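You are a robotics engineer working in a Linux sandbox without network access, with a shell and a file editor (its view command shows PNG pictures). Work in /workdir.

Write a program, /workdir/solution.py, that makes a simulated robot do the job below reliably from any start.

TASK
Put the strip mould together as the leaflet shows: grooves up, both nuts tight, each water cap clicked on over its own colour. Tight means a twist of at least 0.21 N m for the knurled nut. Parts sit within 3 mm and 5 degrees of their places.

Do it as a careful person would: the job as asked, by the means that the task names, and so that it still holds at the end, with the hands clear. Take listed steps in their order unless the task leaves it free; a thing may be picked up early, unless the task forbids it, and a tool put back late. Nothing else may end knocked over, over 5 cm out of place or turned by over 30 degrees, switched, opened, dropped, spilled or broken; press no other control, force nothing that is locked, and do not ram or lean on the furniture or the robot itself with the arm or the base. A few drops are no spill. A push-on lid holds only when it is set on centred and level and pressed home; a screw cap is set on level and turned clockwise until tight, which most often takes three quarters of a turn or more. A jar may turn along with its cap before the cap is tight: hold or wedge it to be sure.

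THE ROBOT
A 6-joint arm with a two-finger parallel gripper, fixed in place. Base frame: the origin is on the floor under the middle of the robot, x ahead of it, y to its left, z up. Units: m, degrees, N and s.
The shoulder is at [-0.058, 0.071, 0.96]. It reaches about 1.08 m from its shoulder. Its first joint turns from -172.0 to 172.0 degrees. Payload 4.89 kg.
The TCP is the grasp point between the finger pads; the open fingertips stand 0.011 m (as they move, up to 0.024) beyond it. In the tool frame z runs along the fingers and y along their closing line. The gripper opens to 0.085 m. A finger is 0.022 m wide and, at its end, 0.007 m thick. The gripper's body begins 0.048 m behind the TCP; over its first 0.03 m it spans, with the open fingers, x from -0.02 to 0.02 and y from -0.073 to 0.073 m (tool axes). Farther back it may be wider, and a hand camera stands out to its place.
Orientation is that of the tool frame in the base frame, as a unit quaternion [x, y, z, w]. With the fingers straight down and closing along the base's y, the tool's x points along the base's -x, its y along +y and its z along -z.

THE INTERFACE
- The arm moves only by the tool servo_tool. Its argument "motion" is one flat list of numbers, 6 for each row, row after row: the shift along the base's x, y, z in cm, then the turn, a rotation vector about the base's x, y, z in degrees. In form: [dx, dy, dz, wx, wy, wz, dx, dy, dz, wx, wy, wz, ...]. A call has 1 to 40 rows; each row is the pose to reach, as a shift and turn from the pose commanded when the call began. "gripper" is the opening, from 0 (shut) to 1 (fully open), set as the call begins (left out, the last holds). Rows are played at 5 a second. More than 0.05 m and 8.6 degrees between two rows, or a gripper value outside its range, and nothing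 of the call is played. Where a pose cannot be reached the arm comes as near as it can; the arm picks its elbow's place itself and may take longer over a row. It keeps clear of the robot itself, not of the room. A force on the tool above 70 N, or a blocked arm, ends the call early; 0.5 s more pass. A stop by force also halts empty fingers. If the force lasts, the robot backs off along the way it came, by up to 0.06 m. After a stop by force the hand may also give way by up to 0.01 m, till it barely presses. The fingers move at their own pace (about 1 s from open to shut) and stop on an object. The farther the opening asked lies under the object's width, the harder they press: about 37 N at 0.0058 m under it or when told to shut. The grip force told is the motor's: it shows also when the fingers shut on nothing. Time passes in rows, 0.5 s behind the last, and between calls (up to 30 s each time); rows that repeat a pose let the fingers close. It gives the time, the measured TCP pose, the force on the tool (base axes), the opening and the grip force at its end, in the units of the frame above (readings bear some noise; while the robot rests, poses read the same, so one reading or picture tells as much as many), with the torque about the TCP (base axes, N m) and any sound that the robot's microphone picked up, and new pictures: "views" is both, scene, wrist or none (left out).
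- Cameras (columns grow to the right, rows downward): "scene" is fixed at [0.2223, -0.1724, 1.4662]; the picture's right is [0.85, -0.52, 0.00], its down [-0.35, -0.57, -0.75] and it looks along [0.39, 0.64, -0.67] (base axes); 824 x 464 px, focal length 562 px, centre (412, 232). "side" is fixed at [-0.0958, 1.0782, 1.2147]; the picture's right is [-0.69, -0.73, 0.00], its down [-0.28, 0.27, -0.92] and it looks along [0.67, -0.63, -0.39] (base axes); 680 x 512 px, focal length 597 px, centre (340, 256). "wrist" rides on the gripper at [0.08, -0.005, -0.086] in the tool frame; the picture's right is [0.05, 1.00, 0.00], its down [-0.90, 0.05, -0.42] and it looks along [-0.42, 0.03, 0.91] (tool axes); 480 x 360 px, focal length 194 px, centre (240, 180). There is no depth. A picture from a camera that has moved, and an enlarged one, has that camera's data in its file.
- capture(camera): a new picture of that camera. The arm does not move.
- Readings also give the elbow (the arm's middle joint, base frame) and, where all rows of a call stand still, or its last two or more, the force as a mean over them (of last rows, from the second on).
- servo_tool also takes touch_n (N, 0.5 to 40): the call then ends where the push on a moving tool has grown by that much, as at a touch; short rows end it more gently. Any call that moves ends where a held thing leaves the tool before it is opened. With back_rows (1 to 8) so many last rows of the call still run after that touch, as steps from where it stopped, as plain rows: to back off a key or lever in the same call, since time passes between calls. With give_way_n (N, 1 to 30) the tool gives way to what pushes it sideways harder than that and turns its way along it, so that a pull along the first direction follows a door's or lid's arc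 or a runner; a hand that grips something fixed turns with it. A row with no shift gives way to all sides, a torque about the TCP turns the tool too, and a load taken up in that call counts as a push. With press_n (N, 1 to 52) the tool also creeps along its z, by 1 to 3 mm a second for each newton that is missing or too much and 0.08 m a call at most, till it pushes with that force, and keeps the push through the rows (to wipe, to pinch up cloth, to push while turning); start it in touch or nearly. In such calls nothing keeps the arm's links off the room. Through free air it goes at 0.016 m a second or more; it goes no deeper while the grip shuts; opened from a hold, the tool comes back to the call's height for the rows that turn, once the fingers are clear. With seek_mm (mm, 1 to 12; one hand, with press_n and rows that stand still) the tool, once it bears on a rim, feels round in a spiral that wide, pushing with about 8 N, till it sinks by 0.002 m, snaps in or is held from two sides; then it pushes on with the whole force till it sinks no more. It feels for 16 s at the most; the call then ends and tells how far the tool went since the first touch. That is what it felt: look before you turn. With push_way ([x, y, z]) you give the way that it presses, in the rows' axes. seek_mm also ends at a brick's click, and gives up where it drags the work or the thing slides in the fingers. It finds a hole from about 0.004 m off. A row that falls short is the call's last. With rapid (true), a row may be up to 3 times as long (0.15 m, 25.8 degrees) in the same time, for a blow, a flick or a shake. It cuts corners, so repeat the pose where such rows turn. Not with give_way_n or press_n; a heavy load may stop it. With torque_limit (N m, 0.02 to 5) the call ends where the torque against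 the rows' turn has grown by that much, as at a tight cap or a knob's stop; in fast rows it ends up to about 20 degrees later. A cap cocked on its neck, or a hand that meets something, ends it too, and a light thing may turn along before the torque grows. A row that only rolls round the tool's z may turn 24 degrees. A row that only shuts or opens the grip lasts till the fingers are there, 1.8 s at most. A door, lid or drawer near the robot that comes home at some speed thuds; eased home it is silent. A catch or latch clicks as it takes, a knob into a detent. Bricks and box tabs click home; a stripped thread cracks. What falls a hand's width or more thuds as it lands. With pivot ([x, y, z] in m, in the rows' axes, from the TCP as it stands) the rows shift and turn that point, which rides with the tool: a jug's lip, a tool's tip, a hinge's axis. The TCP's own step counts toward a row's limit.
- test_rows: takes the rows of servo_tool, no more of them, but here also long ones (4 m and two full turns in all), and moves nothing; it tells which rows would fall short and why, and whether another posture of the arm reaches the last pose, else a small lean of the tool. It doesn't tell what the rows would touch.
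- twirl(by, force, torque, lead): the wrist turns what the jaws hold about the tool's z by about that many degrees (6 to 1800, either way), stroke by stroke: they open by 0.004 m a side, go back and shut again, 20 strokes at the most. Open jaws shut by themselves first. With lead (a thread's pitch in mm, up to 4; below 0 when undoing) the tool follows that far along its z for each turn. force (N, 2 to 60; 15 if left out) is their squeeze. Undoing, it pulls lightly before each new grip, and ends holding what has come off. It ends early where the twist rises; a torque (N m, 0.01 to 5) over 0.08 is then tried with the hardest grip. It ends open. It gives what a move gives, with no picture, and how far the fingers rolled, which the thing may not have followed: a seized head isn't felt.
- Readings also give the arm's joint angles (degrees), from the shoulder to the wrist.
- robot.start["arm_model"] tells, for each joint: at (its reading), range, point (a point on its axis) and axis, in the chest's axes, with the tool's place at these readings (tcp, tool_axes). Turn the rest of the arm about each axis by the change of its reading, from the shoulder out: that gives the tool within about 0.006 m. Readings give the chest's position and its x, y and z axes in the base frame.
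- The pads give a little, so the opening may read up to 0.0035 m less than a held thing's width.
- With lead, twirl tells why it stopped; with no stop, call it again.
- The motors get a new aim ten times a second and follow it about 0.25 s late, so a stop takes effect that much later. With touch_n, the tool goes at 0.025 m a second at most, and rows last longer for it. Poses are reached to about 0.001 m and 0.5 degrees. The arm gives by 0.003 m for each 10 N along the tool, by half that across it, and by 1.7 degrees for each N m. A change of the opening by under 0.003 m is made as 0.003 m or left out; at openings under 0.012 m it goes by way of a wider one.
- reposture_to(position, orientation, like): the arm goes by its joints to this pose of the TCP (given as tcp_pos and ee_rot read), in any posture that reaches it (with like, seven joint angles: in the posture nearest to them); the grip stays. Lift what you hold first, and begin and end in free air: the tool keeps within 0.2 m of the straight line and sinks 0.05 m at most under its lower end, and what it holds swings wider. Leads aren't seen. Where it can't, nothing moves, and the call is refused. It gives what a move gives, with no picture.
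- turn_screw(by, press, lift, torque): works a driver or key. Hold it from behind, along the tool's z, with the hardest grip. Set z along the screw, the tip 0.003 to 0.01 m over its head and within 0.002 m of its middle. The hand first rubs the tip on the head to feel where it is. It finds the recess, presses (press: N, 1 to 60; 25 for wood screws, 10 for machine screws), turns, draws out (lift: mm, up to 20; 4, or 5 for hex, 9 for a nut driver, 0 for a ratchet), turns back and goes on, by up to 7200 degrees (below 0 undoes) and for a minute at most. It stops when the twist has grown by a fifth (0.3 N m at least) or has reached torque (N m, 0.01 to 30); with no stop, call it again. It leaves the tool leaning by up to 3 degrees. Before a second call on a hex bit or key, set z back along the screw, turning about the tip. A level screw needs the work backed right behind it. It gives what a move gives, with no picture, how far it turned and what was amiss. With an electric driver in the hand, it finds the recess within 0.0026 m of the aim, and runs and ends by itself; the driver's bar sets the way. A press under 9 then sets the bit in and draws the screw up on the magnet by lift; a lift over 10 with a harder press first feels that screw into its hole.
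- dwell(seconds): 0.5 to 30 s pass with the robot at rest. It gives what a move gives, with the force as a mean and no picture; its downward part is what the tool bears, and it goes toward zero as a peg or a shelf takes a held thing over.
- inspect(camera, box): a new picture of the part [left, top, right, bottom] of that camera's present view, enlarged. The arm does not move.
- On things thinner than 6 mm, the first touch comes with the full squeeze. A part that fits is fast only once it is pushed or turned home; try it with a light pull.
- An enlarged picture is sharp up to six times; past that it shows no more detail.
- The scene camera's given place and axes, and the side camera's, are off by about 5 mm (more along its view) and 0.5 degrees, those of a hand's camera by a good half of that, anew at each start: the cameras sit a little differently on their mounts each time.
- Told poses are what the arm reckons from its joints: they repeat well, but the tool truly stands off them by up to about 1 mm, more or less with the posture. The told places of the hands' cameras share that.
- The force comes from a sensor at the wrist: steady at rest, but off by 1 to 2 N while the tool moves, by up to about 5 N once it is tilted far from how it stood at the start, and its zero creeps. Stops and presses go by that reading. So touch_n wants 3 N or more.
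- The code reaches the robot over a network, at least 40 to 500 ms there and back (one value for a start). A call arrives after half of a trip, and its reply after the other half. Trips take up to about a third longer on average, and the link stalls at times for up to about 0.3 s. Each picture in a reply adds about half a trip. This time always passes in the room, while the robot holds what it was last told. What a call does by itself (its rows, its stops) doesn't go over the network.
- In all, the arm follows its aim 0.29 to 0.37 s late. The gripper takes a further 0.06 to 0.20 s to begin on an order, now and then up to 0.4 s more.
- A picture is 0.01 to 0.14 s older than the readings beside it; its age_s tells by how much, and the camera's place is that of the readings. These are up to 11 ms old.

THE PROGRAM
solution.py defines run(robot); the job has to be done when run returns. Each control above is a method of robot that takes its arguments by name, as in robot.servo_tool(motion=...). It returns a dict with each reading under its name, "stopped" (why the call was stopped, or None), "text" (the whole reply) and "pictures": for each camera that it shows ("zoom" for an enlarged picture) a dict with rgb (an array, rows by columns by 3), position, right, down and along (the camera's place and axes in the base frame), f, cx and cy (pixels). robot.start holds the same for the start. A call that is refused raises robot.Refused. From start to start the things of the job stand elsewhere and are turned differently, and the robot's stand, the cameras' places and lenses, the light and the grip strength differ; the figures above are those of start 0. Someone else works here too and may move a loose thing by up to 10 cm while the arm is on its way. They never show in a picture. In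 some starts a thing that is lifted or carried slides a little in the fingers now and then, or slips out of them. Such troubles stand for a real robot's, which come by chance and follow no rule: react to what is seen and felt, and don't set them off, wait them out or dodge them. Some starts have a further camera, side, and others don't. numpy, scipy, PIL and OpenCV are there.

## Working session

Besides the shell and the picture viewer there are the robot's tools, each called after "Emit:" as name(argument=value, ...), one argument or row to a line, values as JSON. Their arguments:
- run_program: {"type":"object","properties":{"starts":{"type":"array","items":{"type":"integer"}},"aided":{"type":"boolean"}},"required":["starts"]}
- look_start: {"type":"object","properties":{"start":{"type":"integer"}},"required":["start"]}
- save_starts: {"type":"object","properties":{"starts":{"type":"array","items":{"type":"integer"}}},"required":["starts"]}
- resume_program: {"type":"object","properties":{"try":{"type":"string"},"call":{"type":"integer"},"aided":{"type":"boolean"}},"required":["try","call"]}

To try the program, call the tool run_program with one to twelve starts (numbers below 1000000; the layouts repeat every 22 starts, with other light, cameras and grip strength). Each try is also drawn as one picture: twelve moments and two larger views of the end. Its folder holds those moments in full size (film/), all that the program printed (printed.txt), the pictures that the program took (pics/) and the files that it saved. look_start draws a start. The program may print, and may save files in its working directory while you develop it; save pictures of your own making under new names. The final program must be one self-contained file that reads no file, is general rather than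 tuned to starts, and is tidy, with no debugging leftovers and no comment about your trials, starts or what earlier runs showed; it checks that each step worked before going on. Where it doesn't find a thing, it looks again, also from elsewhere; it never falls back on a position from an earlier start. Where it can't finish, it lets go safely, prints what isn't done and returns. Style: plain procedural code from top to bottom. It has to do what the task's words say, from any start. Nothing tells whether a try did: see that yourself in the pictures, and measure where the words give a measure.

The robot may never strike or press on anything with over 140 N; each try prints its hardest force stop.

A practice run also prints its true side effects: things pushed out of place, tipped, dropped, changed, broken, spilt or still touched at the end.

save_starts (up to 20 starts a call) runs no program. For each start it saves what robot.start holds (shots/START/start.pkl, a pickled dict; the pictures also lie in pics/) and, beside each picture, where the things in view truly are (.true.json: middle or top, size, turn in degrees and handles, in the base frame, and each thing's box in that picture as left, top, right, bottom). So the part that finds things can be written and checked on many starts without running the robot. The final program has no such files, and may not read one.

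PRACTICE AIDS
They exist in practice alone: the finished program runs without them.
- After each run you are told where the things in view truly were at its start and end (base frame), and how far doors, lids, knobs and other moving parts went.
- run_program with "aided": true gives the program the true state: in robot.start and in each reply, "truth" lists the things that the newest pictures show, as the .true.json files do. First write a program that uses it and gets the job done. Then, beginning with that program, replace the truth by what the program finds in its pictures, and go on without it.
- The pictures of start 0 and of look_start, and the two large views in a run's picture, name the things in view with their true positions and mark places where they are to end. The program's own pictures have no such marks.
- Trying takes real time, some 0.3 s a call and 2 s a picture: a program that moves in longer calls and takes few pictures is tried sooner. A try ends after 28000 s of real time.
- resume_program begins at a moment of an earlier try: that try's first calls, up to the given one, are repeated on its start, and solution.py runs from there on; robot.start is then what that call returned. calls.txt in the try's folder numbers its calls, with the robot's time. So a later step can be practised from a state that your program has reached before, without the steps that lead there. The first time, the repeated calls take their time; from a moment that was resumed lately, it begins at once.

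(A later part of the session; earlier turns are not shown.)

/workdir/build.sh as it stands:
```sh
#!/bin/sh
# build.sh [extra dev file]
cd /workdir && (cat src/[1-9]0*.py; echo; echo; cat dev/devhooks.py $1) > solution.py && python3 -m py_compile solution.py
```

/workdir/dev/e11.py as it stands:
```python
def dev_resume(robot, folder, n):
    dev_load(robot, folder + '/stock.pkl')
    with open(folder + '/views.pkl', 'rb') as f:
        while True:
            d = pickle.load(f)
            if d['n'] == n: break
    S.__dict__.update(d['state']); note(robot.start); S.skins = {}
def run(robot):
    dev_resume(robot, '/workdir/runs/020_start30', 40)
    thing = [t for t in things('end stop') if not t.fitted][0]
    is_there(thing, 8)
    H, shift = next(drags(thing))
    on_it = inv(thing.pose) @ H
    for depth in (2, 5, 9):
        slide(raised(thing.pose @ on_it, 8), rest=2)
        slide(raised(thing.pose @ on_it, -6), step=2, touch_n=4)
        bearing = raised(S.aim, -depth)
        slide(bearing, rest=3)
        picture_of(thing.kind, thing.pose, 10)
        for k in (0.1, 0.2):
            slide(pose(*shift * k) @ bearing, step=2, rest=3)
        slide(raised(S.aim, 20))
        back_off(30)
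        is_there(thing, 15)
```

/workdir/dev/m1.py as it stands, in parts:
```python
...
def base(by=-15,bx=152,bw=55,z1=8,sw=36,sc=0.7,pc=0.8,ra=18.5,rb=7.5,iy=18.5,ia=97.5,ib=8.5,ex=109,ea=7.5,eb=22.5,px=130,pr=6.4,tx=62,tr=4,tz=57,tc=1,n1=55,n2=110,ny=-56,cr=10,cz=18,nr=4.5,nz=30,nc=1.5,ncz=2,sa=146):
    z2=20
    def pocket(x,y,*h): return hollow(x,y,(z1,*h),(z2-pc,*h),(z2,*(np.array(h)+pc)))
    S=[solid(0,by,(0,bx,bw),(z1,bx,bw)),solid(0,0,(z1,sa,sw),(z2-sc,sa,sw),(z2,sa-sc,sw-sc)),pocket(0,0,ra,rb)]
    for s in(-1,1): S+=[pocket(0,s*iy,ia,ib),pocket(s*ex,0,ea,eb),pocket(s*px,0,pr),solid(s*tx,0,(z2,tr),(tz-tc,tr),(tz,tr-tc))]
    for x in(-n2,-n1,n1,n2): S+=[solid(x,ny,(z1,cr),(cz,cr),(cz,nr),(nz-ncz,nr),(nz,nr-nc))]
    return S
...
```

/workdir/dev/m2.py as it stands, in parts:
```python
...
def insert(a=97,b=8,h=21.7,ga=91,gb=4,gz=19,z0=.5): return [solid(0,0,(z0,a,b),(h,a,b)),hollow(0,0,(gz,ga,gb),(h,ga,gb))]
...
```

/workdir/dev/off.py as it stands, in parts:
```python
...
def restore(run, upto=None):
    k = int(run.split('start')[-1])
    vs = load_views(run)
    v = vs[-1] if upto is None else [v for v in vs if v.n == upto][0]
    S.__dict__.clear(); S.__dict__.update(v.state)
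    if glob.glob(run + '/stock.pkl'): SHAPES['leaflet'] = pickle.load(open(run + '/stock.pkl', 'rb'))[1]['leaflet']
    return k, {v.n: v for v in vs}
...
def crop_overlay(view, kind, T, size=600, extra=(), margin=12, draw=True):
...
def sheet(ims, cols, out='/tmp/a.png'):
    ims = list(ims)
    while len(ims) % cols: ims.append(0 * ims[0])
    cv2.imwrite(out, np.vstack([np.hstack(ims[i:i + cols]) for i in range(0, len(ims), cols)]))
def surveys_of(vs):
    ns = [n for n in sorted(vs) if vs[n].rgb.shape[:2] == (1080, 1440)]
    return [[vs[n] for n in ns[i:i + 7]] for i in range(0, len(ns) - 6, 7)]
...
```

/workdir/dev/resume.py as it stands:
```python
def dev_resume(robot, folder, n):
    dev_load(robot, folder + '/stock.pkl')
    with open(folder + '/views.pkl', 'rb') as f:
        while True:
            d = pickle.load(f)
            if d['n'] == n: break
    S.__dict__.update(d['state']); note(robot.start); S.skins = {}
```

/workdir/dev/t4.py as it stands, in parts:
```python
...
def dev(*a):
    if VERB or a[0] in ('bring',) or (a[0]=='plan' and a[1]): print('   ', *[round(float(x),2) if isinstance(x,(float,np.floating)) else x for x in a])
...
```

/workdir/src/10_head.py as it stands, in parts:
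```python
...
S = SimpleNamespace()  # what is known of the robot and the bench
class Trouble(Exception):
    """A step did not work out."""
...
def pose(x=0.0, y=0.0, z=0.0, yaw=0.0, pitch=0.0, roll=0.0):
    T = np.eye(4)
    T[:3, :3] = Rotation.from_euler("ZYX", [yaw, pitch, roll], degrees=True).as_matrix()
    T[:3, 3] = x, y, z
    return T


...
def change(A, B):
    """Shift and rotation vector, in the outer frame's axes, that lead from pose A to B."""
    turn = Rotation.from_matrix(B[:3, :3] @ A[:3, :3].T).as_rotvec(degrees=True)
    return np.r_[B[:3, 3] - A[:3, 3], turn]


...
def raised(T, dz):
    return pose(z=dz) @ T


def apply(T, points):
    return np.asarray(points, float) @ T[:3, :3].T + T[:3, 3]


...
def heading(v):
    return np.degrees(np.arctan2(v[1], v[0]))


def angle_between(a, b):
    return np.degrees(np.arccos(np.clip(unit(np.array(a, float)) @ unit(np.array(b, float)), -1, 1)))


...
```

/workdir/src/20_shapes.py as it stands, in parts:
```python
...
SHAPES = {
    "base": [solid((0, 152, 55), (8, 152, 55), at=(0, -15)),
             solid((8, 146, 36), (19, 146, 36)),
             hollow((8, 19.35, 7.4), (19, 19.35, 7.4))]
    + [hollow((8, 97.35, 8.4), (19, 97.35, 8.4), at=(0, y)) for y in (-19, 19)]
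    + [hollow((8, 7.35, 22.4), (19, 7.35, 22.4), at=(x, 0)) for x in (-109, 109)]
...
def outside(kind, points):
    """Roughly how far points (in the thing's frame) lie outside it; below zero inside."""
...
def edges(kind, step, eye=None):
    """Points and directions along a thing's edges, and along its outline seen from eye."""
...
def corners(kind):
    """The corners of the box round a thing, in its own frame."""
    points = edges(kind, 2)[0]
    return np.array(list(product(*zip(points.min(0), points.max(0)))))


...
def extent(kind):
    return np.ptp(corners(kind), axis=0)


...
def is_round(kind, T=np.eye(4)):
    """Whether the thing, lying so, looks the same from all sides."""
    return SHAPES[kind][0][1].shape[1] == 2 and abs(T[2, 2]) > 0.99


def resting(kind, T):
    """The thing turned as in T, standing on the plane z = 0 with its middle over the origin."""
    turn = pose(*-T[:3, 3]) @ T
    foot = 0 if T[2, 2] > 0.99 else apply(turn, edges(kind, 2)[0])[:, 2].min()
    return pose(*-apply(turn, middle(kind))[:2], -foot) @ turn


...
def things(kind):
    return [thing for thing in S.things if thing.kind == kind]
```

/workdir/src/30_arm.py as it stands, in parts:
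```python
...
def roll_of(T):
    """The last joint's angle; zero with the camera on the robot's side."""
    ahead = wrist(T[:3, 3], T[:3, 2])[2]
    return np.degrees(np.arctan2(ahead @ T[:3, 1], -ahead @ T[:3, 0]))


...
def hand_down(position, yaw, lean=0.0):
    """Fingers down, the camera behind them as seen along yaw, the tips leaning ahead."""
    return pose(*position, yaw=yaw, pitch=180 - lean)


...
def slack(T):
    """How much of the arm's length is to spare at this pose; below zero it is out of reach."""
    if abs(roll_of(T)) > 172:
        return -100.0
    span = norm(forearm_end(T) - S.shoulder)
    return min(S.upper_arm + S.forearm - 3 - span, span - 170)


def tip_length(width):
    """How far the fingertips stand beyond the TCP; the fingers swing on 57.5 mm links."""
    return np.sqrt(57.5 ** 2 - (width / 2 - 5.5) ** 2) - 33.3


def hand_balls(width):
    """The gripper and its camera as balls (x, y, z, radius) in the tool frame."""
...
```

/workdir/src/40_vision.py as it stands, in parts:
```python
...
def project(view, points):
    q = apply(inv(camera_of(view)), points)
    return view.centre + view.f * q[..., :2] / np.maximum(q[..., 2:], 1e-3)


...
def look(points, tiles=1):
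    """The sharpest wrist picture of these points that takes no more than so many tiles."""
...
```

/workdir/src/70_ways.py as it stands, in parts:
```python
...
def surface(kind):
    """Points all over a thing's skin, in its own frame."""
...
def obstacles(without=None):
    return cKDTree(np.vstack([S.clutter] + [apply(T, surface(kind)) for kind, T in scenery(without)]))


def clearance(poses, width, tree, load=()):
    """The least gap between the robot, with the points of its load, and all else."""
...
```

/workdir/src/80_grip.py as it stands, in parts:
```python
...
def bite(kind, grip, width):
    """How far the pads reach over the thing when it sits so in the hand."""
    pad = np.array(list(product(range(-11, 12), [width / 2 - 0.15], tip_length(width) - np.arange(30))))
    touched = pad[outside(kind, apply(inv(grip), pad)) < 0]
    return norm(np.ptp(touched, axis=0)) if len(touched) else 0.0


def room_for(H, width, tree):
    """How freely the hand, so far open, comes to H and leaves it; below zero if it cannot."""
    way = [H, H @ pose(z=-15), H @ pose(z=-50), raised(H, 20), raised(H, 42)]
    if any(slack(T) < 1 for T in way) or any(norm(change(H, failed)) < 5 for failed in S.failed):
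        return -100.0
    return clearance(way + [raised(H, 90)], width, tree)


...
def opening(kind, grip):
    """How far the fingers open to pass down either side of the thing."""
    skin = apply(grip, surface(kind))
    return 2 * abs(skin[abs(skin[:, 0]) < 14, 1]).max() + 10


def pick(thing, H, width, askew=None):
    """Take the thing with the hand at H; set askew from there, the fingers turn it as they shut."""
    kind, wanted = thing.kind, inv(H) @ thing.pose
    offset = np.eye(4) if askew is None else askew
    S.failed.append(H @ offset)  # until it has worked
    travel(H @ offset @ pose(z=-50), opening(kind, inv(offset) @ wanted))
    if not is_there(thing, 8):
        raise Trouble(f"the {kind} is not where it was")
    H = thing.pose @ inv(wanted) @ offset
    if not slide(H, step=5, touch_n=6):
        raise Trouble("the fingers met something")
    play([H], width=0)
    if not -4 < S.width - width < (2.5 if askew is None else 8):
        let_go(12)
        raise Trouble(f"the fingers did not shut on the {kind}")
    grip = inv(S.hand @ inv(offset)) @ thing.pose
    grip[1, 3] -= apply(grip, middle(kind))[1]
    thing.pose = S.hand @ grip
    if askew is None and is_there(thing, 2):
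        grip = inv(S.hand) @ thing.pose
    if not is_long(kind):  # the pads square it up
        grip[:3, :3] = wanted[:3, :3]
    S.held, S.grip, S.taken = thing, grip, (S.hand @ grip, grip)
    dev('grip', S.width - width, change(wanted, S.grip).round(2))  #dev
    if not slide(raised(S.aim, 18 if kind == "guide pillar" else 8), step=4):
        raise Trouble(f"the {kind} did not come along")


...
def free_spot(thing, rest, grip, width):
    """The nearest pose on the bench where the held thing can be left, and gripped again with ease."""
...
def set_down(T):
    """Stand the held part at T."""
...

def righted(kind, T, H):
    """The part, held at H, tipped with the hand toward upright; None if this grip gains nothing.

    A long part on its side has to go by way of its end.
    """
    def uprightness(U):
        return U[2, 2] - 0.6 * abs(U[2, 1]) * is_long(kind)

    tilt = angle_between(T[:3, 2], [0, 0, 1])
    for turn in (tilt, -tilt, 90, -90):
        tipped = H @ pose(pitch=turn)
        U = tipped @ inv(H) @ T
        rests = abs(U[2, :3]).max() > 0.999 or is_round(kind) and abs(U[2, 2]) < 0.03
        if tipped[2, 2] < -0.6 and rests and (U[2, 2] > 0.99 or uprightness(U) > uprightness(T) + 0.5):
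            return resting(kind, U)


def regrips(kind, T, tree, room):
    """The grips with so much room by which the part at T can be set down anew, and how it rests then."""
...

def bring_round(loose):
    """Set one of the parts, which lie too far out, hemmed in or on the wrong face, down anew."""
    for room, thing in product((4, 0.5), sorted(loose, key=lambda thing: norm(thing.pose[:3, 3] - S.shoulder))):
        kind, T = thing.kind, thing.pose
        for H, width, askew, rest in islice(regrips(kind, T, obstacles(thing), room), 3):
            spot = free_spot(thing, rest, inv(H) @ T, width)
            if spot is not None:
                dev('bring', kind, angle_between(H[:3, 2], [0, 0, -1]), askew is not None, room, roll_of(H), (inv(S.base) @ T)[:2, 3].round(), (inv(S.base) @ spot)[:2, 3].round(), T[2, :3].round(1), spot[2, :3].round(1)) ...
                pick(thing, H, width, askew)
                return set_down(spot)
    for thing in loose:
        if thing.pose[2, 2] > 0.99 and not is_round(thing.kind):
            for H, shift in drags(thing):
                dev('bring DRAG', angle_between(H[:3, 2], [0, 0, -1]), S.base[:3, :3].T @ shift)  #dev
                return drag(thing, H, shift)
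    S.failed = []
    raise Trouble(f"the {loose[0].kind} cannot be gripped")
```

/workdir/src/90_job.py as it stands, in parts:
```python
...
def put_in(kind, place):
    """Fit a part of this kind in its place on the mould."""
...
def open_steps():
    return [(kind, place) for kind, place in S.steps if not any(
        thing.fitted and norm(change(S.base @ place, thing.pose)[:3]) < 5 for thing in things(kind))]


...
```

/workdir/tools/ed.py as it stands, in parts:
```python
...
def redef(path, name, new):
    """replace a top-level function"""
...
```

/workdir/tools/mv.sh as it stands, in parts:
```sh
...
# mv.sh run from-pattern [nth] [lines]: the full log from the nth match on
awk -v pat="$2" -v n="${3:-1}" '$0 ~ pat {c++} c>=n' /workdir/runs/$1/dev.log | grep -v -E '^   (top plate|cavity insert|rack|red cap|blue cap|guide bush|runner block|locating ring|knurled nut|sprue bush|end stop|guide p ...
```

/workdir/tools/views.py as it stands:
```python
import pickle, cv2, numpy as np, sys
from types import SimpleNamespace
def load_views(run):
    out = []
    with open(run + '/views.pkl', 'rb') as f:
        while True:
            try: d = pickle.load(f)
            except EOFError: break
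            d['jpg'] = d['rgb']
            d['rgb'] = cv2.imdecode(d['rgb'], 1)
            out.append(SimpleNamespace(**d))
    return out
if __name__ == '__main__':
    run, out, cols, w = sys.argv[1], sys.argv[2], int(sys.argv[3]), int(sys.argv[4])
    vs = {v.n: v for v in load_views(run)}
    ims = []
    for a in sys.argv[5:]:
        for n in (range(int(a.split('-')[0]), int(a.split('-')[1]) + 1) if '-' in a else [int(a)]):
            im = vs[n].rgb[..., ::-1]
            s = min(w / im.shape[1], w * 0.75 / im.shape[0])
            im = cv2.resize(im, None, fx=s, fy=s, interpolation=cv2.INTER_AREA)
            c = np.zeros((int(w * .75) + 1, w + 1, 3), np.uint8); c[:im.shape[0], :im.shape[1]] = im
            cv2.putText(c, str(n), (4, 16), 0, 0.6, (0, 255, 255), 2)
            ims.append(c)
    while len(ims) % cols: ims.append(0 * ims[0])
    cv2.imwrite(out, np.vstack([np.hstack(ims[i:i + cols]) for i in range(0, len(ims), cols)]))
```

Emit:
resume_program(
  try="020_start30",
  call=240,
)

```text
start 30: the program crashed; ended at 353 s after 0 calls; force stops 0; side effects: none; picture: runs/022_start30/film.png
truly, at the start (base frame, m): mould base middle [0.625, 0.464, 0.778], turned -88.0 degrees; guide pillar middle [0.646, 0.269, 0.782], turned -86.0 degrees; cavity insert middle [0.536, 0.705, 0.76], turned -14.0 degrees; end stop middle [0.414, 0.583, 0.76], turned -30.0 degrees; guide bush middle [0.48, 0.293, 0.759], turned -15.0 degrees; guide pillar middle [0.691, 0.272, 0.782], turned -86.0 degrees; cavity insert middle [0.502, 0.854, 0.76], turned -19.0 degrees; end stop middle [0.781, 0.76, 0.76], turned 60.0 degrees; guide bush middle [0.503, 0.144, 0.759], turned 43.0 degrees; runner block middle [0.442, 0.422, 0.76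], turned -82.0 degrees; top plate middle [0.504, 0.498, 0.755], turned -82.0 degrees; sprue bush middle [0.768, 0.227, 0.76], turned -136.0 degrees; locating ring middle [0.63, 0.105, 0.754], turned -55.0 degrees; knurled nut middle [0.743, 0.157, 0.757], turned 68.0 degrees; knurled nut middle [0.507, 0.203, 0.757], turned -74.0 degrees; blue water cap middle [0.716, 0.459, 0.759], turned 155.0 degrees
truly, at the end (base frame, m): mould base middle [0.625, 0.464, 0.778], turned -88.0 degrees; guide pillar middle [0.646, 0.269, 0.782], turned -86.0 degrees; cavity insert middle [0.659, 0.465, 0.768], turned 92.0 degrees; end stop middle [0.637, 0.574, 0.768], turned 92.0 degrees; guide bush middle [0.48, 0.293, 0.759], turned -15.0 degrees; guide pillar middle [0.691, 0.272, 0.782], turned -86.0 degrees; cavity insert middle [0.62, 0.463, 0.768], turned 92.0 degrees; end stop middle [0.781, 0.76, 0.76], turned 60.0 degrees; guide bush middle [0.503, 0.144, 0.759], turned 43.0 degrees; runner block middle [0.64, 0.464, 0.768], turned -88.0 degrees; top plate middle [0.504, 0.498, 0.755], turned -82.0 degrees; sprue bush middle [0.768, 0.227, 0.76], turned -136.0 degrees; locating ring middle [0.63, 0.105, 0.754], turned -55.0 degrees; knurled nut middle [0.743, 0.157, 0.757], turned 68.0 degrees; knurled nut middle [0.507, 0.203, 0.757], turned -74.0 degrees; blue water cap middle [0.716, 0.459, 0.759], turned 155.0 degrees
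Traceback (most recent call last):
  File "solution.py", line 1669, in run
    is_there(thing, 8)
    ~~~~~~~~^^^^^^^^^^
  File "solution.py", line 1152, in is_there
    views = [picture_of(kind, T, reach)]
             ~~~~~~~~~~^^^^^^^^^^^^^^^^
  File "solution.py", line 1146, in picture_of
    return look(apply(T, box + np.sign(box - middle(kind)) * margin), 4 if is_long(kind) else 1)
  File "solution.py", line 447, in look
    return mosaic("wrist", zoom, low, high)
  File "solution.py", line 423, in mosaic
    size = np.array(S.robot.start["pictures"][camera]["rgb"].shape[1::-1])
                    ~~~~~~~~~~~~~~~~~~~~~~~~~^^^^^^^^
KeyError: 'wrist'
```

Emit:
resume_program(
  try="020_start30",
  call=239,
)

```text
start 30: the program crashed; ended at 353 s after 0 calls; force stops 0; side effects: none; picture: runs/023_start30/film.png
truly, at the start (base frame, m): mould base middle [0.625, 0.464, 0.778], turned -88.0 degrees; guide pillar middle [0.646, 0.269, 0.782], turned -86.0 degrees; cavity insert middle [0.536, 0.705, 0.76], turned -14.0 degrees; end stop middle [0.414, 0.583, 0.76], turned -30.0 degrees; guide bush middle [0.48, 0.293, 0.759], turned -15.0 degrees; guide pillar middle [0.691, 0.272, 0.782], turned -86.0 degrees; cavity insert middle [0.502, 0.854, 0.76], turned -19.0 degrees; end stop middle [0.781, 0.76, 0.76], turned 60.0 degrees; guide bush middle [0.503, 0.144, 0.759], turned 43.0 degrees; runner block middle [0.442, 0.422, 0.76], turned -82.0 degrees; top plate middle [0.504, 0.498, 0.755], turned -82.0 degrees; sprue bush middle [0.768, 0.227, 0.76], turned -136.0 degrees; locating ring middle [0.63, 0.105, 0.754], turned -55.0 degrees; knurled nut middle [0.743, 0.157, 0.757], turned 68.0 degrees; knurled nut middle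 [0.507, 0.203, 0.757], turned -74.0 degrees; blue water cap middle [0.716, 0.459, 0.759], turned 155.0 degrees
truly, at the end (base frame, m): mould base middle [0.625, 0.464, 0.778], turned -88.0 degrees; guide pillar middle [0.646, 0.269, 0.782], turned -86.0 degrees; cavity insert middle [0.659, 0.465, 0.768], turned 92.0 degrees; end stop middle [0.637, 0.574, 0.768], turned 92.0 degrees; guide bush middle [0.48, 0.293, 0.759], turned -15.0 degrees; guide pillar middle [0.691, 0.272, 0.782], turned -86.0 degrees; cavity insert middle [0.62, 0.463, 0.768], turned 92.0 degrees; end stop middle [0.781, 0.76, 0.76], turned 60.0 degrees; guide bush middle [0.503, 0.144, 0.759], turned 43.0 degrees; runner block middle [0.64, 0.464, 0.768], turned -88.0 degrees; top plate middle [0.504, 0.498, 0.755], turned -82.0 degrees; sprue bush middle [0.768, 0.227, 0.76], turned -136.0 degrees; locating ring middle [0.63, 0.105, 0.754], turned -55.0 degrees; knurled nut middle [0.743, 0.157, 0.757], turned 68.0 degrees; knurled nut middle [0.507, 0.203, 0.757], turned -74.0 degrees; blue water cap middle [0.716, 0.459, 0.759], turned 155.0 degrees
Traceback (most recent call last):
  File "solution.py", line 1669, in run
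    is_there(thing, 8)
    ~~~~~~~~^^^^^^^^^^
  File "solution.py", line 1152, in is_there
    views = [picture_of(kind, T, reach)]
             ~~~~~~~~~~^^^^^^^^^^^^^^^^
  File "solution.py", line 1146, in picture_of
    return look(apply(T, box + np.sign(box - middle(kind)) * margin), 4 if is_long(kind) else 1)
  File "solution.py", line 447, in look
    return mosaic("wrist", zoom, low, high)
  File "solution.py", line 423, in mosaic
    size = np.array(S.robot.start["pictures"][camera]["rgb"].shape[1::-1])
                    ~~~~~~~~~~~~~~~~~~~~~~~~~^^^^^^^^
KeyError: 'wrist'
```

```bash
cd /workdir && cut -c1-200 runs/023_start30/dev.log; python3 tools/views.py runs/023_start30 /tmp/a.png 4 400 8
```

```text
cut: runs/023_start30/dev.log: No such file or directory
Traceback (most recent call last):
  File "/workdir/tools/views.py", line 15, in <module>
    vs = {v.n: v for v in load_views(run)}
                          ~~~~~~~~~~^^^^^
  File "/workdir/tools/views.py", line 5, in load_views
    with open(run + '/views.pkl', 'rb') as f:
         ~~~~^^^^^^^^^^^^^^^^^^^^^^^^^^
FileNotFoundError: [Errno 2] No such file or directory: 'runs/023_start30/views.pkl'
```

```bash
cd /workdir && sed -i "s/S.__dict__.update(d\['state'\]); note(robot.start); S.skins = {}/S.__dict__.update(d['state']); note(robot.start); S.skins = {}; robot.start['pictures']['wrist'] = {'rgb': S.lens.rgb}/" dev/resume.py dev/e11.py && ./build.sh dev/e11.py
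```

```text
(no output)
```

Emit:
resume_program(
  try="020_start30",
  call=239,
)

```text
start 30: the program ran to its end; ended at 399 s after 28 calls; force stops 0; side effects: none; picture: runs/024_start30/film.png
truly, at the start (base frame, m): mould base middle [0.625, 0.464, 0.778], turned -88.0 degrees; guide pillar middle [0.646, 0.269, 0.782], turned -86.0 degrees; cavity insert middle [0.536, 0.705, 0.76], turned -14.0 degrees; end stop middle [0.414, 0.583, 0.76], turned -30.0 degrees; guide bush middle [0.48, 0.293, 0.759], turned -15.0 degrees; guide pillar middle [0.691, 0.272, 0.782], turned -86.0 degrees; cavity insert middle [0.502, 0.854, 0.76], turned -19.0 degrees; end stop middle [0.781, 0.76, 0.76], turned 60.0 degrees; guide bush middle [0.503, 0.144, 0.759], turned 43.0 degrees; runner block middle [0.442, 0.422, 0.76], turned -82.0 degrees; top plate middle [0.504, 0.498, 0.755], turned -82.0 degrees; sprue bush middle [0.768, 0.227, 0.76], turned -136.0 degrees; locating ring middle [0.63, 0.105, 0.754], turned -55.0 degrees; knurled nut middle [0.743, 0.157, 0.757], turned 68.0 degrees; knurled nut middle [0.507, 0.203, 0.757], turned -74.0 degrees; blue water cap middle [0.716, 0.459, 0.759], turned 155.0 degrees
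truly, at the end (base frame, m): mould base middle [0.625, 0.464, 0.778], turned -88.0 degrees; guide pillar middle [0.646, 0.269, 0.782], turned -86.0 degrees; cavity insert middle [0.659, 0.465, 0.768], turned 92.0 degrees; end stop middle [0.637, 0.574, 0.768], turned 92.0 degrees; guide bush middle [0.48, 0.293, 0.759], turned -15.0 degrees; guide pillar middle [0.691, 0.272, 0.782], turned -86.0 degrees; cavity insert middle [0.62, 0.463, 0.768], turned 92.0 degrees; end stop middle [0.781, 0.76, 0.76], turned 60.0 degrees; guide bush middle [0.503, 0.144, 0.759], turned 43.0 degrees; runner block middle [0.64, 0.464, 0.768], turned -88.0 degrees; top plate middle [0.504, 0.498, 0.755], turned -82.0 degrees; sprue bush middle [0.768, 0.227, 0.76], turned -136.0 degrees; locating ring middle [0.63, 0.105, 0.754], turned -55.0 degrees; knurled nut middle [0.743, 0.157, 0.757], turned 68.0 degrees; knurled nut middle [0.507, 0.203, 0.757], turned -74.0 degrees; blue water cap middle [0.716, 0.459, 0.759], turned 155.0 degrees
```

```bash
cd /workdir && cut -c1-170 runs/024_start30/dev.log; python3 tools/views.py runs/024_start30 /tmp/a.png 4 400 8
```

```text
      view 1 (360, 480) f 742 real 7
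   there end stop 0.742 [ 0.49  0.61  0.    0.    0.   -0.2 ]
      mv t=357 n=4 {} p [-287.1  141.9   53.3] err [ 0.26 -0.    0.29  0.12  0.12 -0.17] F [-0.9 -0.3 -0. ] T [ 0.11 -0.08 -0.14] w 0.0 g 31
      mv t=359 n=8 {'touch_n': 4} p [-287.   141.7   43.1] err [ 0.35 -0.21  4.09  0.12  0.12 -0.17] F [-0.9  0.1  0.6] T [ 0.06 -0.05 -0.1 ] w 0.0 g 30 stopped in row 8:
      mv t=361 n=4 {} p [-287.   141.7   43. ] err [ 0.35 -0.21  1.9   0.14  0.15 -0.23] F [-0.4 -0.6  3.1] T [ 0.04 -0.11 -0.12] w 0.0 g 30
      view 2 (360, 480) f 556 real 14
      mv t=364 n=6 {} p [-289.1  139.2   43. ] err [ 0.87  1.53  1.9   0.2   0.11 -0.35] F [0.4 1.6 3. ] T [ 0.09 -0.07 -0.11] w 0.0 g 30
      mv t=366 n=6 {} p [-292.1  134.6   43. ] err [ 0.43  1.19  1.9   0.26  0.2  -0.33] F [0.8 1.3 3.1] T [ 0.1  -0.09 -0.11] w 0.0 g 30
      mv t=367 n=1 {} p [-292.3  133.6   60.4] err [ 0.28  0.13 -0.8   0.02  0.17 -0.12] F [-0.9 -0.5 -0.2] T [ 0.09 -0.08 -0.14] w 0.0 g 30
      mv t=369 n=4 {} p [-285.7  115.4   83.6] err [-0.39 -0.23 -0.53  0.02  0.16 -0.11] F [-0.9 -0.3  0. ] T [ 0.07 -0.07 -0.13] w 0.0 g 30
      view 3 (360, 480) f 556 real 19
   there end stop 0.702 [ 0.12 -0.06  0.    0.    0.   -0.05]
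      mv t=371 n=4 {} p [-287.1  141.6   52.1] err [ 0.14 -0.24 -0.91 -0.15 -0.1   0.35] F [-0.9 -0.2 -0.4] T [ 0.08 -0.07 -0.13] w 0.0 g 30
      mv t=374 n=7 {'touch_n': 4} p [-287.   141.6   43.3] err [ 0.24 -0.24  4.29 -0.1   0.05  0.22] F [-0.9 -0.1  0.6] T [ 0.08 -0.07 -0.12] w 0.0 g 30 stopped in row 7:
      mv t=376 n=4 {} p [-287.   141.5   43.2] err [ 0.23 -0.34  4.9   0.09  0.05  0.3 ] F [ 0.9 -2.1  6.9] T [ 0.11 -0.11 -0.13] w 0.0 g 30
      view 4 (360, 480) f 556 real 23
      mv t=378 n=7 {} p [-288.4  141.4   42.9] err [ 1.43  3.77  4.6   0.57 -0.05 -0.64] F [ 5.9  2.4 13.9] T [ 0.3  -0.15 -0.22] w 0.0 g 30
      mv t=381 n=6 {} p [-290.2  138.1   42.8] err [ 2.23  4.8   4.5   0.8   0.1  -0.69] F [ 3.5  6.6 13.7] T [ 0.35 -0.07 -0.22] w 0.0 g 30
      mv t=382 n=1 {} p [-292.6  133.7   52.8] err [-0.11  0.37 -5.5  -0.27 -0.18 -0.21] F [-0.6 -0.2 -0.4] T [ 0.08 -0.04 -0.1 ] w 0.0 g 30
      mv t=384 n=4 {} p [-285.6  115.5   76.1] err [-0.1  -0.45  0.21  0.03 -0.02  0.09] F [-1.2 -0.2 -0.4] T [ 0.07 -0.09 -0.16] w 0.0 g 30
      view 5 (360, 480) f 556 real 28
   there end stop 0.687 [-0.2  -0.05  0.    0.    0.    0.05]
      mv t=386 n=4 {} p [-287.2  142.3   53.3] err [ 0.25  0.51  0.29  0.17 -0.01  0.22] F [-0.9 -0.4 -0.2] T [ 0.14 -0.03 -0.13] w 0.0 g 30
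      mv t=389 n=8 {'touch_n': 4} p [-287.9  142.3   42.9] err [-0.45  0.43  3.89  0.17 -0.01  0.22] F [-1.  -0.3  1.2] T [ 0.06 -0.08 -0.11] w 0.0 g 30 stopped in row 8:
      mv t=390 n=4 {} p [-287.9  142.2   42.8] err [-0.48  0.29  8.9   0.72  0.35  0.21] F [ 2.5 -3.6 12.3] T [ 0.08 -0.13 -0.1 ] w 0.0 g 30
      view 6 (360, 480) f 556 real 33
      mv t=393 n=6 {} p [-288.4  141.8   42.7] err [ 1.62  4.17  8.8   0.96  0.15 -0.33] F [ 4.   4.9 12.2] T [ 0.28 -0.1  -0.15] w 0.0 g 30
      mv t=395 n=6 {} p [-291.4  137.4   42.8] err [ 1.18  4.03  8.9   0.86  0.26 -0.45] F [ 3.   6.2 11.9] T [ 0.27 -0.04 -0.14] w 0.0 g 31
      mv t=397 n=1 {} p [-292.9  134.    54.3] err [-0.23  0.68  0.4  -0.01 -0.11 -0.09] F [-1.1 -0.2 -0.5] T [ 0.09 -0.08 -0.16] w 0.0 g 30
      mv t=398 n=4 {} p [-285.7  115.3   76.6] err [-0.23 -0.37 -0.38 -0.01 -0.08 -0.06] F [-0.9 -0.2 -0.4] T [ 0.08 -0.08 -0.16] w 0.0 g 30
      view 7 (360, 480) f 556 real 38
   there end stop 0.7 [-0.06 -0.15  0.    0.    0.   -0.04]Traceback (most recent call last):
  File "/workdir/tools/views.py", line 19, in <module>
    im = vs[n].rgb[..., ::-1]
         ~~^^^
KeyError: 8
```

```bash
cd /workdir && cat > dev/t19.py <<'E'
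exec(open('/workdir/dev/off.py').read())
for f in ('/workdir/runs/020_start30/stock.pkl',):
    d, sh = pickle.load(open(f, 'rb'))
    S.__dict__.clear(); S.__dict__.update(d); SHAPES['leaflet'] = sh['leaflet']; S.skins = {}; S.failed = []
    B = inv(S.base)
    th = max(things('end stop'), key=lambda t: (B @ t.pose)[1,3])
    S.things = [t for t in S.things if t.kind != 'cavity insert']
    tree = obstacles(th); kind = 'end stop'; T = th.pose @ pose(yaw=180)
    print(S.scale, (B@T)[:3,3], heading((B@T)[:3,0]), 'leaf', apply(B @ things('leaflet')[0].pose, corners('leaflet')).round()[:4].tolist())
    res = []; width = 14.1
    for lean, skew, roll, shift in product(range(16, 57, 8), range(0, 46, 8), range(-40, 41, 8), (0, -8, -12, -16, -20, -24)):
            P = T @ pose(shift, 0, 10)
            H = P @ hand_down([0, 0, 0], 0, lean) @ pose(z=-tip_length(width))
            st = P @ pose(yaw=skew, roll=roll) @ inv(P) @ H
            for _ in range(2):
                skin = apply(inv(st) @ T, surface(kind)); m = (abs(skin[:, 0]) < 13) & (skin[:, 2] < 26)
                if not m.any(): break
                w = 2 * abs(skin[m, 1]).max() + 6
                b = hand_balls(w); low = (apply(st, b[:, :3])[:, 2] - b[:, 3]).min() - S.table
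                st = raised(st, 2.5 - low)
            if not m.any() or slack(st) < 0: continue
            H = raised(H, (st @ inv(P @ pose(yaw=skew, roll=roll) @ inv(P) @ H))[2, 3])
            pads = [np.array(list(product(range(-11, 12), [s * (width / 2 - 1)], tip_length(width) - np.arange(30)))) for s in (1, -1)]
            n = [int((outside(kind, apply(inv(T) @ st, p)) < 0).sum()) for p in pads]
            res.append((round(room_for(st, w, tree), 1), round(clearance([st], w, tree), 1), 'lean', lean, 'skew', skew, 'roll', roll, 'shift', shift, 'w', round(w), 'bite', n, 'slack', round(slack(st))))
    for r in sorted(res, reverse=True)[:30]: print(*r)
E
python3 dev/t19.py | sed 's/np.float64//g'
```

```text
1.0072548935202947 [-291.39  150.66    0.  ] 58.79587515277235 leaf [[-252.0, 75.0, 8.0], [-260.0, 215.0, 309.0], [-253.0, 88.0, 2.0], [-260.0, 228.0, 303.0]]
8.5 8.5 lean 56 skew 40 roll 0 shift -20 w 17 bite [0, 0] slack 5
8.5 8.5 lean 56 skew 24 roll 24 shift -24 w 25 bite [0, 0] slack 2
8.5 8.5 lean 40 skew 8 roll 32 shift -24 w 24 bite [2, 13] slack 3
8.5 8.5 lean 32 skew 0 roll 40 shift -24 w 25 bite [0, 8] slack 14
8.4 8.4 lean 48 skew 16 roll 32 shift -24 w 27 bite [0, 20] slack 7
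7.8 7.8 lean 40 skew 8 roll 32 shift -20 w 28 bite [11, 33] slack 3
7.5 7.5 lean 40 skew 16 roll 24 shift -24 w 24 bite [11, 36] slack 3
7.2 7.2 lean 40 skew 8 roll 40 shift -24 w 27 bite [0, 13] slack 15
7.0 7.0 lean 56 skew 32 roll 16 shift -24 w 24 bite [0, 0] slack 10
6.8 6.8 lean 32 skew 0 roll 40 shift -20 w 28 bite [3, 26] slack 13
6.8 6.8 lean 24 skew 0 roll 32 shift -24 w 24 bite [30, 12] slack 7
6.7 6.7 lean 56 skew 24 roll 24 shift -20 w 27 bite [0, 6] slack 2
6.2 6.2 lean 56 skew 40 roll 0 shift -16 w 17 bite [0, 0] slack 4
5.4 5.4 lean 32 skew 8 roll 32 shift -24 w 25 bite [9, 21] slack 12
4.9 4.9 lean 56 skew 40 roll 8 shift -24 w 23 bite [0, 0] slack 16
4.4 4.4 lean 40 skew 16 roll 24 shift -20 w 24 bite [32, 56] slack 3
4.3 4.3 lean 40 skew 8 roll 40 shift -20 w 31 bite [0, 33] slack 15
4.2 4.2 lean 48 skew 16 roll 32 shift -20 w 29 bite [2, 41] slack 7
4.2 4.2 lean 24 skew 0 roll 40 shift -24 w 24 bite [8, 13] slack 24
3.9 3.9 lean 48 skew 24 roll 24 shift -24 w 25 bite [0, 42] slack 12
3.6 3.6 lean 40 skew 8 roll 32 shift -16 w 31 bite [28, 60] slack 3
3.4 3.4 lean 56 skew 32 roll 16 shift -20 w 24 bite [0, 6] slack 10
3.4 3.4 lean 40 skew 16 roll 32 shift -24 w 26 bite [0, 29] slack 18
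3.2 3.2 lean 24 skew 0 roll 32 shift -20 w 26 bite [49, 29] slack 7
2.8 2.8 lean 56 skew 24 roll 24 shift -16 w 27 bite [0, 29] slack 1
2.6 2.6 lean 32 skew 0 roll 40 shift -16 w 33 bite [8, 55] slack 13
2.3 2.3 lean 32 skew 8 roll 40 shift -24 w 26 bite [0, 20] slack 26
2.2 2.2 lean 32 skew 16 roll 24 shift -24 w 24 bite [25, 47] slack 6
2.0 2.0 lean 56 skew 40 roll 8 shift -20 w 21 bite [0, 2] slack 16
1.6 1.6 lean 32 skew 8 roll 32 shift -20 w 27 bite [24, 40] slack 12
```

```bash
cd /workdir && cat > /tmp/v.py <<'E'
exec(open('/workdir/dev/off.py').read())
k, vs = restore('/workdir/runs/020_start30', 40)
S.skins = {}
sv = surveys_of(vs)[0]
ims = []
for v in (sv[5], sv[4]):
    ims.append(crop_overlay(v, 'end stop', [t for t in things('end stop') if not t.fitted][0].pose, 750, margin=330))
    im = v.rgb[..., ::-1].copy()
    L = things('leaflet')[0]
    for u in project(v, apply(L.pose, edges('leaflet', 4)[0])):
        if abs(u).max() < 3000: cv2.circle(im, tuple(u.round().astype(int)), 1, (0, 255, 0), -1)
    ims[-1] = cv2.resize(im[:800, 400:1400], (900, 720))
sheet(ims, 2)
E
python3 /tmp/v.py
```

```text
(no output)
```

View /tmp/a.png

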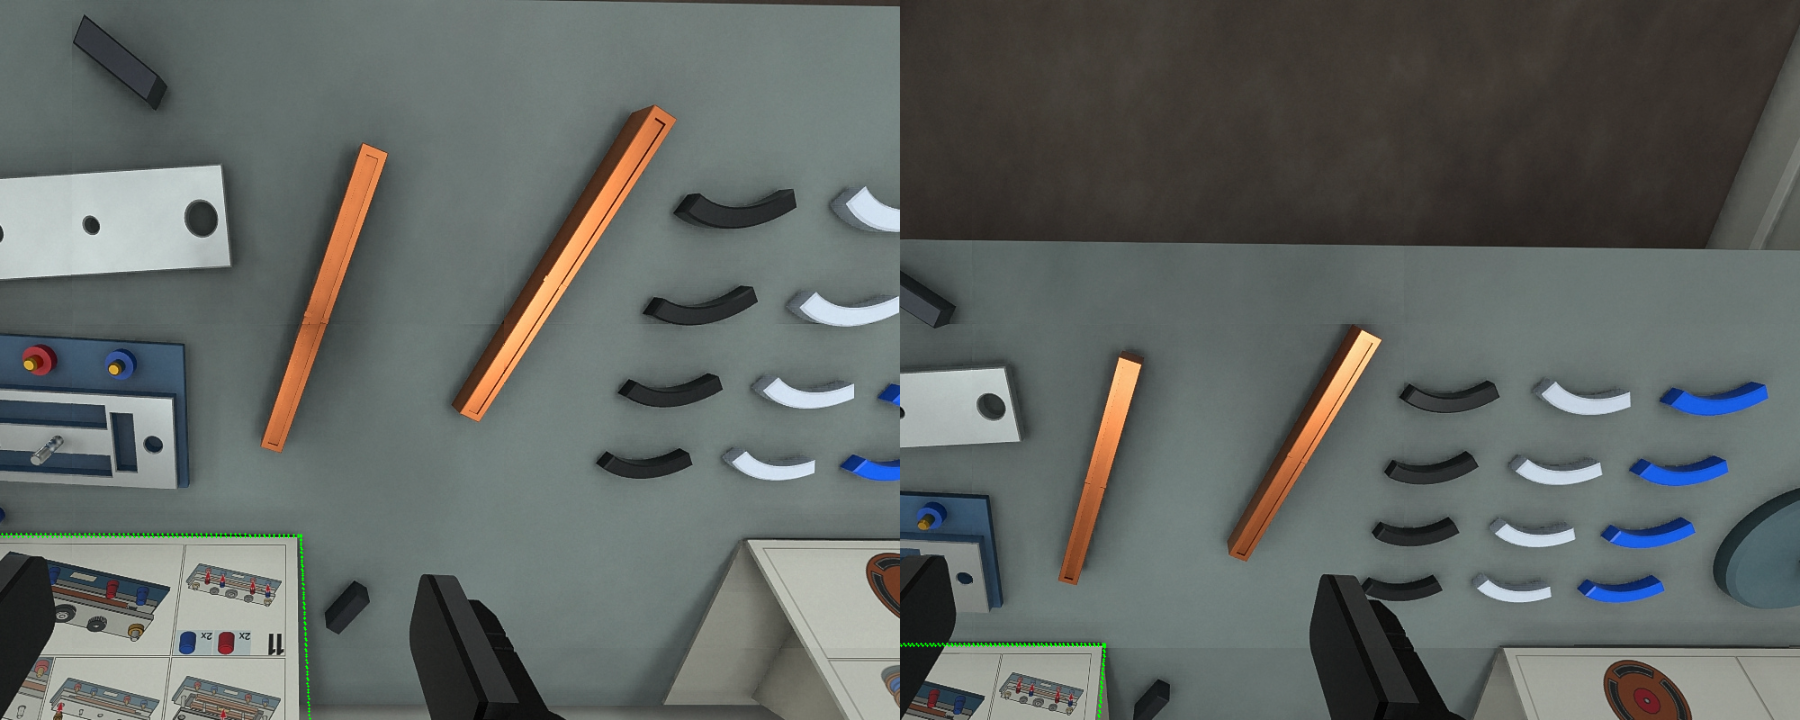

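```bash
cd /workdir && cp -r src src_bak_020 && python3 - <<'E'
import sys
sys.path.insert(0,'/workdir/tools'); from ed import *
redef('80_grip.py', 'opening', '''def opening(kind, grip, width):
    """How far the fingers open to pass down either side of the thing."""
    skin = apply(grip, surface(kind))
    between = (abs(skin[:, 0]) < 14) & (skin[:, 2] < tip_length(width) + 3)
    return max(width + 10, 2 * abs(skin[between, 1]).max(initial=0) + 6)


def lowest(H, width):
    """The height of the hand's lowest point."""
    balls = hand_balls(width)
    return (apply(H, balls[:, :3])[:, 2] - balls[:, 3]).min()
''')
sub('80_grip.py', 'opening(kind, inv(offset) @ wanted))', 'opening(kind, inv(offset) @ wanted, width))')
redef('80_grip.py', 'drags', '')
redef('80_grip.py', 'drag', '')
sub('80_grip.py', 'def righted(kind, T, H):', '''def canted_grips(kind, T):
    """Grips on the very end of an upright block, the hand canted sideways to pass an obstacle."""
    length, width, _ = extent(kind)
    if is_round(kind) or T[2, 2] < 0.99 or width > 20:
        return
    ways = product((0, 8, -8, 16, -16), (20, -20, 24, -24, 28, -28, 32, -32), range(0, 49, 8), (7, 2), (0, 180))
    for skew, cant, lean, inward, yaw in sorted(ways, key=lambda way: norm(way[:2])):
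        end = T @ pose(yaw=yaw) @ pose(inward - length / 2, 0, 10)
        hand = hand_down([0, 0, 0], 0, lean) @ pose(z=-tip_length(width))
        start = end @ pose(yaw=skew, roll=cant) @ hand
        lift = S.table + 2 - lowest(start, opening(kind, inv(start) @ T, width))
        H = end @ pose(roll=cant / 2) @ hand  # whether the block tilts with the pads or not, it will stand
        yield raised(H, lift), width, inv(H) @ start


def righted(kind, T, H):''')
redef('80_grip.py', 'regrips', '''def regrips(kind, T, tree, room, source=awkward_grips, as_it_lies=False):
    """The grips with so much room by which the part at T can be set down anew, and how it rests then."""
    for H, width, askew in source(kind, T):
        grip, start = inv(H) @ T, H if askew is None else H @ askew
        if slack(start) < 0 or abs(roll_of(start)) > 165 or bite(kind, grip, width) < 4 + room:
            continue
        rest = resting(kind, T) if as_it_lies else righted(kind, T, H)
        if (rest is not None and lowest(rest @ inv(grip), width) > 1
                and room_for(start, opening(kind, inv(start) @ T, width), tree) > room):
            yield H, width, askew, rest
''')
redef('80_grip.py', 'bring_round', '''def bring_round(loose):
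    """Set one of the parts, which lie too far out, hemmed in or on the wrong face, down anew."""
    means = (awkward_grips, False), (canted_grips, False), (awkward_grips, True)
    loose = sorted(loose, key=lambda thing: norm(thing.pose[:3, 3] - S.shoulder))
    for (source, as_it_lies), room, thing in product(means, (4, 2, 0.5), loose):
        kind, T = thing.kind, thing.pose
        for H, width, askew, rest in islice(regrips(kind, T, obstacles(thing), room, source, as_it_lies), 3):
            spot = free_spot(thing, rest, inv(H) @ T, width)
            if spot is not None:
                dev('bring', kind, source.__name__, as_it_lies, angle_between(H[:3, 2], [0, 0, -1]), None if askew is None else change(np.eye(4), askew).round(), room, roll_of(H), (inv(S.base) @ T)[:2, 3].round(), (inv(S.base) @ spot)[:2, 3].round(), T[2, :3].round(1), spot[2, :3].round(1))  #dev
                pick(thing, H, width, askew)
                return set_down(spot)
    S.failed = []
    raise Trouble(f"the {loose[0].kind} cannot be gripped")
''')
E
python3 - <<'E'
import re
p='/workdir/src/80_grip.py'; s=open(p).read(); s=re.sub(r'\n{4,}', '\n\n\n', s); open(p,'w').write(s)
E
grep -n "lowest" src/*.py
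cat dev/resume.py > dev/e11.py; cat >> dev/e11.py <<'E'
_slide = slide
def slide(*a, **k):
    r = _slide(*a, **k)
    look(apply(S.hand, [[-40, -40, 0], [40, 40, 60]]))
    return r
def run(robot):
    dev_resume(robot, '/workdir/runs/020_start30', 39)
    min(things('end stop'), key=lambda t: norm(t.pose[:3, 3] - S.base[:3, 3])).fitted = True; S.failed = []
    put_in(*open_steps()[0])
E
./build.sh dev/e11.py; cat dev/t4.py
```

```text
src/70_ways.py:43:    """Go to goal by the lowest way on which the robot and its load keep clear."""
src/70_ways.py:53:    lowest = S.table + 110
src/70_ways.py:55:        lowest = S.table + 27 + max(T[2, 3] - apply(T, load)[:, 2].min() for T in (S.aim, goal))
src/70_ways.py:56:    heights = max(S.aim[2, 3], goal[2, 3], lowest) + np.array([0, 10, 20, 30, 45, 60, 80, 120])
src/80_grip.py:85:def lowest(H, width):
src/80_grip.py:86:    """The height of the hand's lowest point."""
src/80_grip.py:200:        lift = S.table + 2 - lowest(start, opening(kind, inv(start) @ T, width))
src/80_grip.py:229:        if (rest is not None and lowest(rest @ inv(grip), width) > 1
"""planner test with a kinematic stand-in"""
exec(open('/workdir/dev/off.py').read())
VERB = '-v' in sys.argv
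def dev(*a):
    if VERB or a[0] in ('bring',) or (a[0]=='plan' and a[1]): print('   ', *[round(float(x),2) if isinstance(x,(float,np.floating)) else x for x in a])
def play(poses, width=None, **options):
    for T in poses:
        if slack(T) < -2.5: print('      OUT OF REACH', round(slack(T),1), round(roll_of(T)), [f.name for f in traceback.extract_stack()[-4:-1]]); break
    prev = S.aim
    for T in poses:
        v = change(prev, T); prev = T
        assert norm(v[:3]) <= 50 and norm(v[3:]) <= 8.6, v
    DEV.rows += len(poses) + 4
    S.aim = poses[-1].copy(); S.hand = S.aim.copy()
    if width is not None: S.width = width if width > 0 else DEV.w
    S.clicked = True; S.force = np.zeros(3)
    return True
_pick = pick
def pick(thing, H, width, skew=None):
    DEV.w = width - 1
    if thing.pose[2,2] < 0.99: print('      bite', round(bite(thing.kind, inv(H) @ thing.pose, width)), apply(inv(H) @ thing.pose, middle(thing.kind)).round() - [0,0,round(tip_length(width))])
    _pick(thing, H, width, skew)
    DEV.w = 0
def is_there(thing, reach): return True
def sight_load(): pass
def look_at_seat(*a): pass
def sight_base(p): pass
def is_seated(t): return True
def tighten(short):
    S.aim = tool_pose(S.aim[:3,3] - [0,0,9], S.aim[:3,2], 100); S.hand = S.aim.copy(); S.held = None; S.width += 8
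    return True
for k in [int(a) for a in sys.argv[1:] if a.isdigit()]:
    d, sh = pickle.load(open('/workdir/cache/%s%d.pkl' % ('fallen' if '-f' in sys.argv else 'stock', k), 'rb'))
    S.__dict__.clear(); S.__dict__.update(d); SHAPES['leaflet'] = sh['leaflet']; S.failed = []; S.skins = {}
    DEV.rows = 0; DEV.w = 0
    print('LAYOUT', k)
    for kind, place in getattr(S, 'to_do', None) or S.steps:
        t0 = time.time()
        try:
            put_in(kind, place)
        except Trouble as t:
            print('  TROUBLE', kind, place[:2,3].round(), t, [f.name for f in traceback.extract_tb(t.__traceback__)[1:]])
            S.held = None; S.aim = within_reach(S.base @ hand_down([0,-100,200],90)); S.hand = S.aim.copy()
        if time.time() - t0 > 4 or VERB: print('  ', kind, 'time %.1f' % (time.time() - t0))
    print('  rows', DEV.rows)
```

```bash
cd /workdir && sed -i 's/\blowest(/underside(/' src/80_grip.py && ./build.sh dev/e11.py && cat > /tmp/mk.py <<'E'
exec(open('/workdir/dev/off.py').read())
d, sh = pickle.load(open('/workdir/runs/020_start26/stock.pkl', 'rb'))
vs = load_views('/workdir/runs/020_start26')
d.update(vs[-1].state); S.__dict__.update(d); SHAPES['leaflet'] = sh['leaflet']
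d['to_do'] = open_steps()[:2]; print([k for k, _ in d['to_do']], [(t.kind, t.pose[2,2].round(2)) for t in S.things if not t.fitted])
pickle.dump((d, sh), open('/workdir/cache/fallen26.pkl', 'wb'))
E
python3 /tmp/mk.py; cp runs/020_start30/stock.pkl cache/stock30.pkl; cp runs/020_start52/stock.pkl cache/stock52.pkl; (python3 dev/t4.py -f 26 > /tmp/o26 &  python3 dev/t4.py 30 > /tmp/o30 & python3 dev/t4.py 52 > /tmp/o52 & python3 dev/t4.py 8 > /tmp/o8; wait); cat /tmp/o26 /tmp/o30 /tmp/o52 /tmp/o8; nproc
```

```text
['guide bush', 'sprue bush'] [('leaflet', np.float64(0.91)), ('rack', np.float64(1.0)), ('red cap', np.float64(1.0)), ('red cap', np.float64(1.0)), ('blue cap', np.float64(1.0)), ('blue cap', np.float64(1.0)), ('locating ring', np.float64(1.0)), ('knurled nut', np.float64(1.0)), ('knurled nut', np.float64(1.0)), ('sprue bush', np.float64(1.0)), ('guide bush', np.float64(0.0))]
LAYOUT 26
    bring guide bush awkward_grips True 0.0 None 4 -63.09 [358. 138.] [369. 131.] [0. 1. 0.] [0. 1. 0.]
      bite 9 [  0.  -0. -11.]
    bring guide bush awkward_grips False 40.0 None 4 -92.04 [369. 131.] [359. 129.] [0. 1. 0.] [-0.  0.  1.]
      bite 11 [5. 0. 0.]
   guide bush time 6.5
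  rows 407
LAYOUT 30
   cavity insert time 15.7
    bring cavity insert awkward_grips False 16.0 [-0.  3.  0.  8.  0.  0.] 4 -102.07 [-393. -125.] [-313. -127.] [0. 0. 1.] [0. 0. 1.]
   cavity insert time 7.9
    bring end stop canted_grips False 41.47 [ -2.  -8.   1. -19.   5.  -4.] 2 75.7 [-291.  151.] [-217.    1.] [0. 0. 1.] [ 0. -0.  1.]
   end stop time 13.3
   guide pillar time 5.0
   blue cap time 5.7
   red cap time 5.4
   blue cap time 5.8
  rows 2217
LAYOUT 52
   cavity insert time 15.6
    bring cavity insert awkward_grips False 16.0 [-0.  3.  0.  8.  0.  0.] 4 -102.22 [-393. -125.] [-313. -127.] [0. 0. 1.] [0. 0. 1.]
   cavity insert time 7.8
    bring end stop canted_grips False 41.47 [ -2.  -8.   1. -19.   5.  -4.] 2 75.3 [-291.  151.] [-217.    1.] [0. 0. 1.] [ 0. -0.  1.]
   end stop time 13.9
   guide pillar time 5.2
   blue cap time 6.4
   red cap time 5.9
   blue cap time 5.5
  rows 2219
LAYOUT 8
   cavity insert time 14.9
    bring cavity insert awkward_grips False 16.0 [-0.  3.  0.  8.  0.  0.] 4 -102.03 [-393. -125.] [-313. -127.] [0. 0. 1.] [0. 0. 1.]
   cavity insert time 8.6
    bring end stop canted_grips False 41.47 [ -2.  -8.   1. -19.   5.  -4.] 2 75.52 [-291.  151.] [-217.    1.] [0. 0. 1.] [ 0. -0.  1.]
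   end stop time 13.5
   guide pillar time 4.1
   blue cap time 6.1
   red cap time 5.5
   blue cap time 5.4
   red cap time 4.2
  rows 2216
2
```

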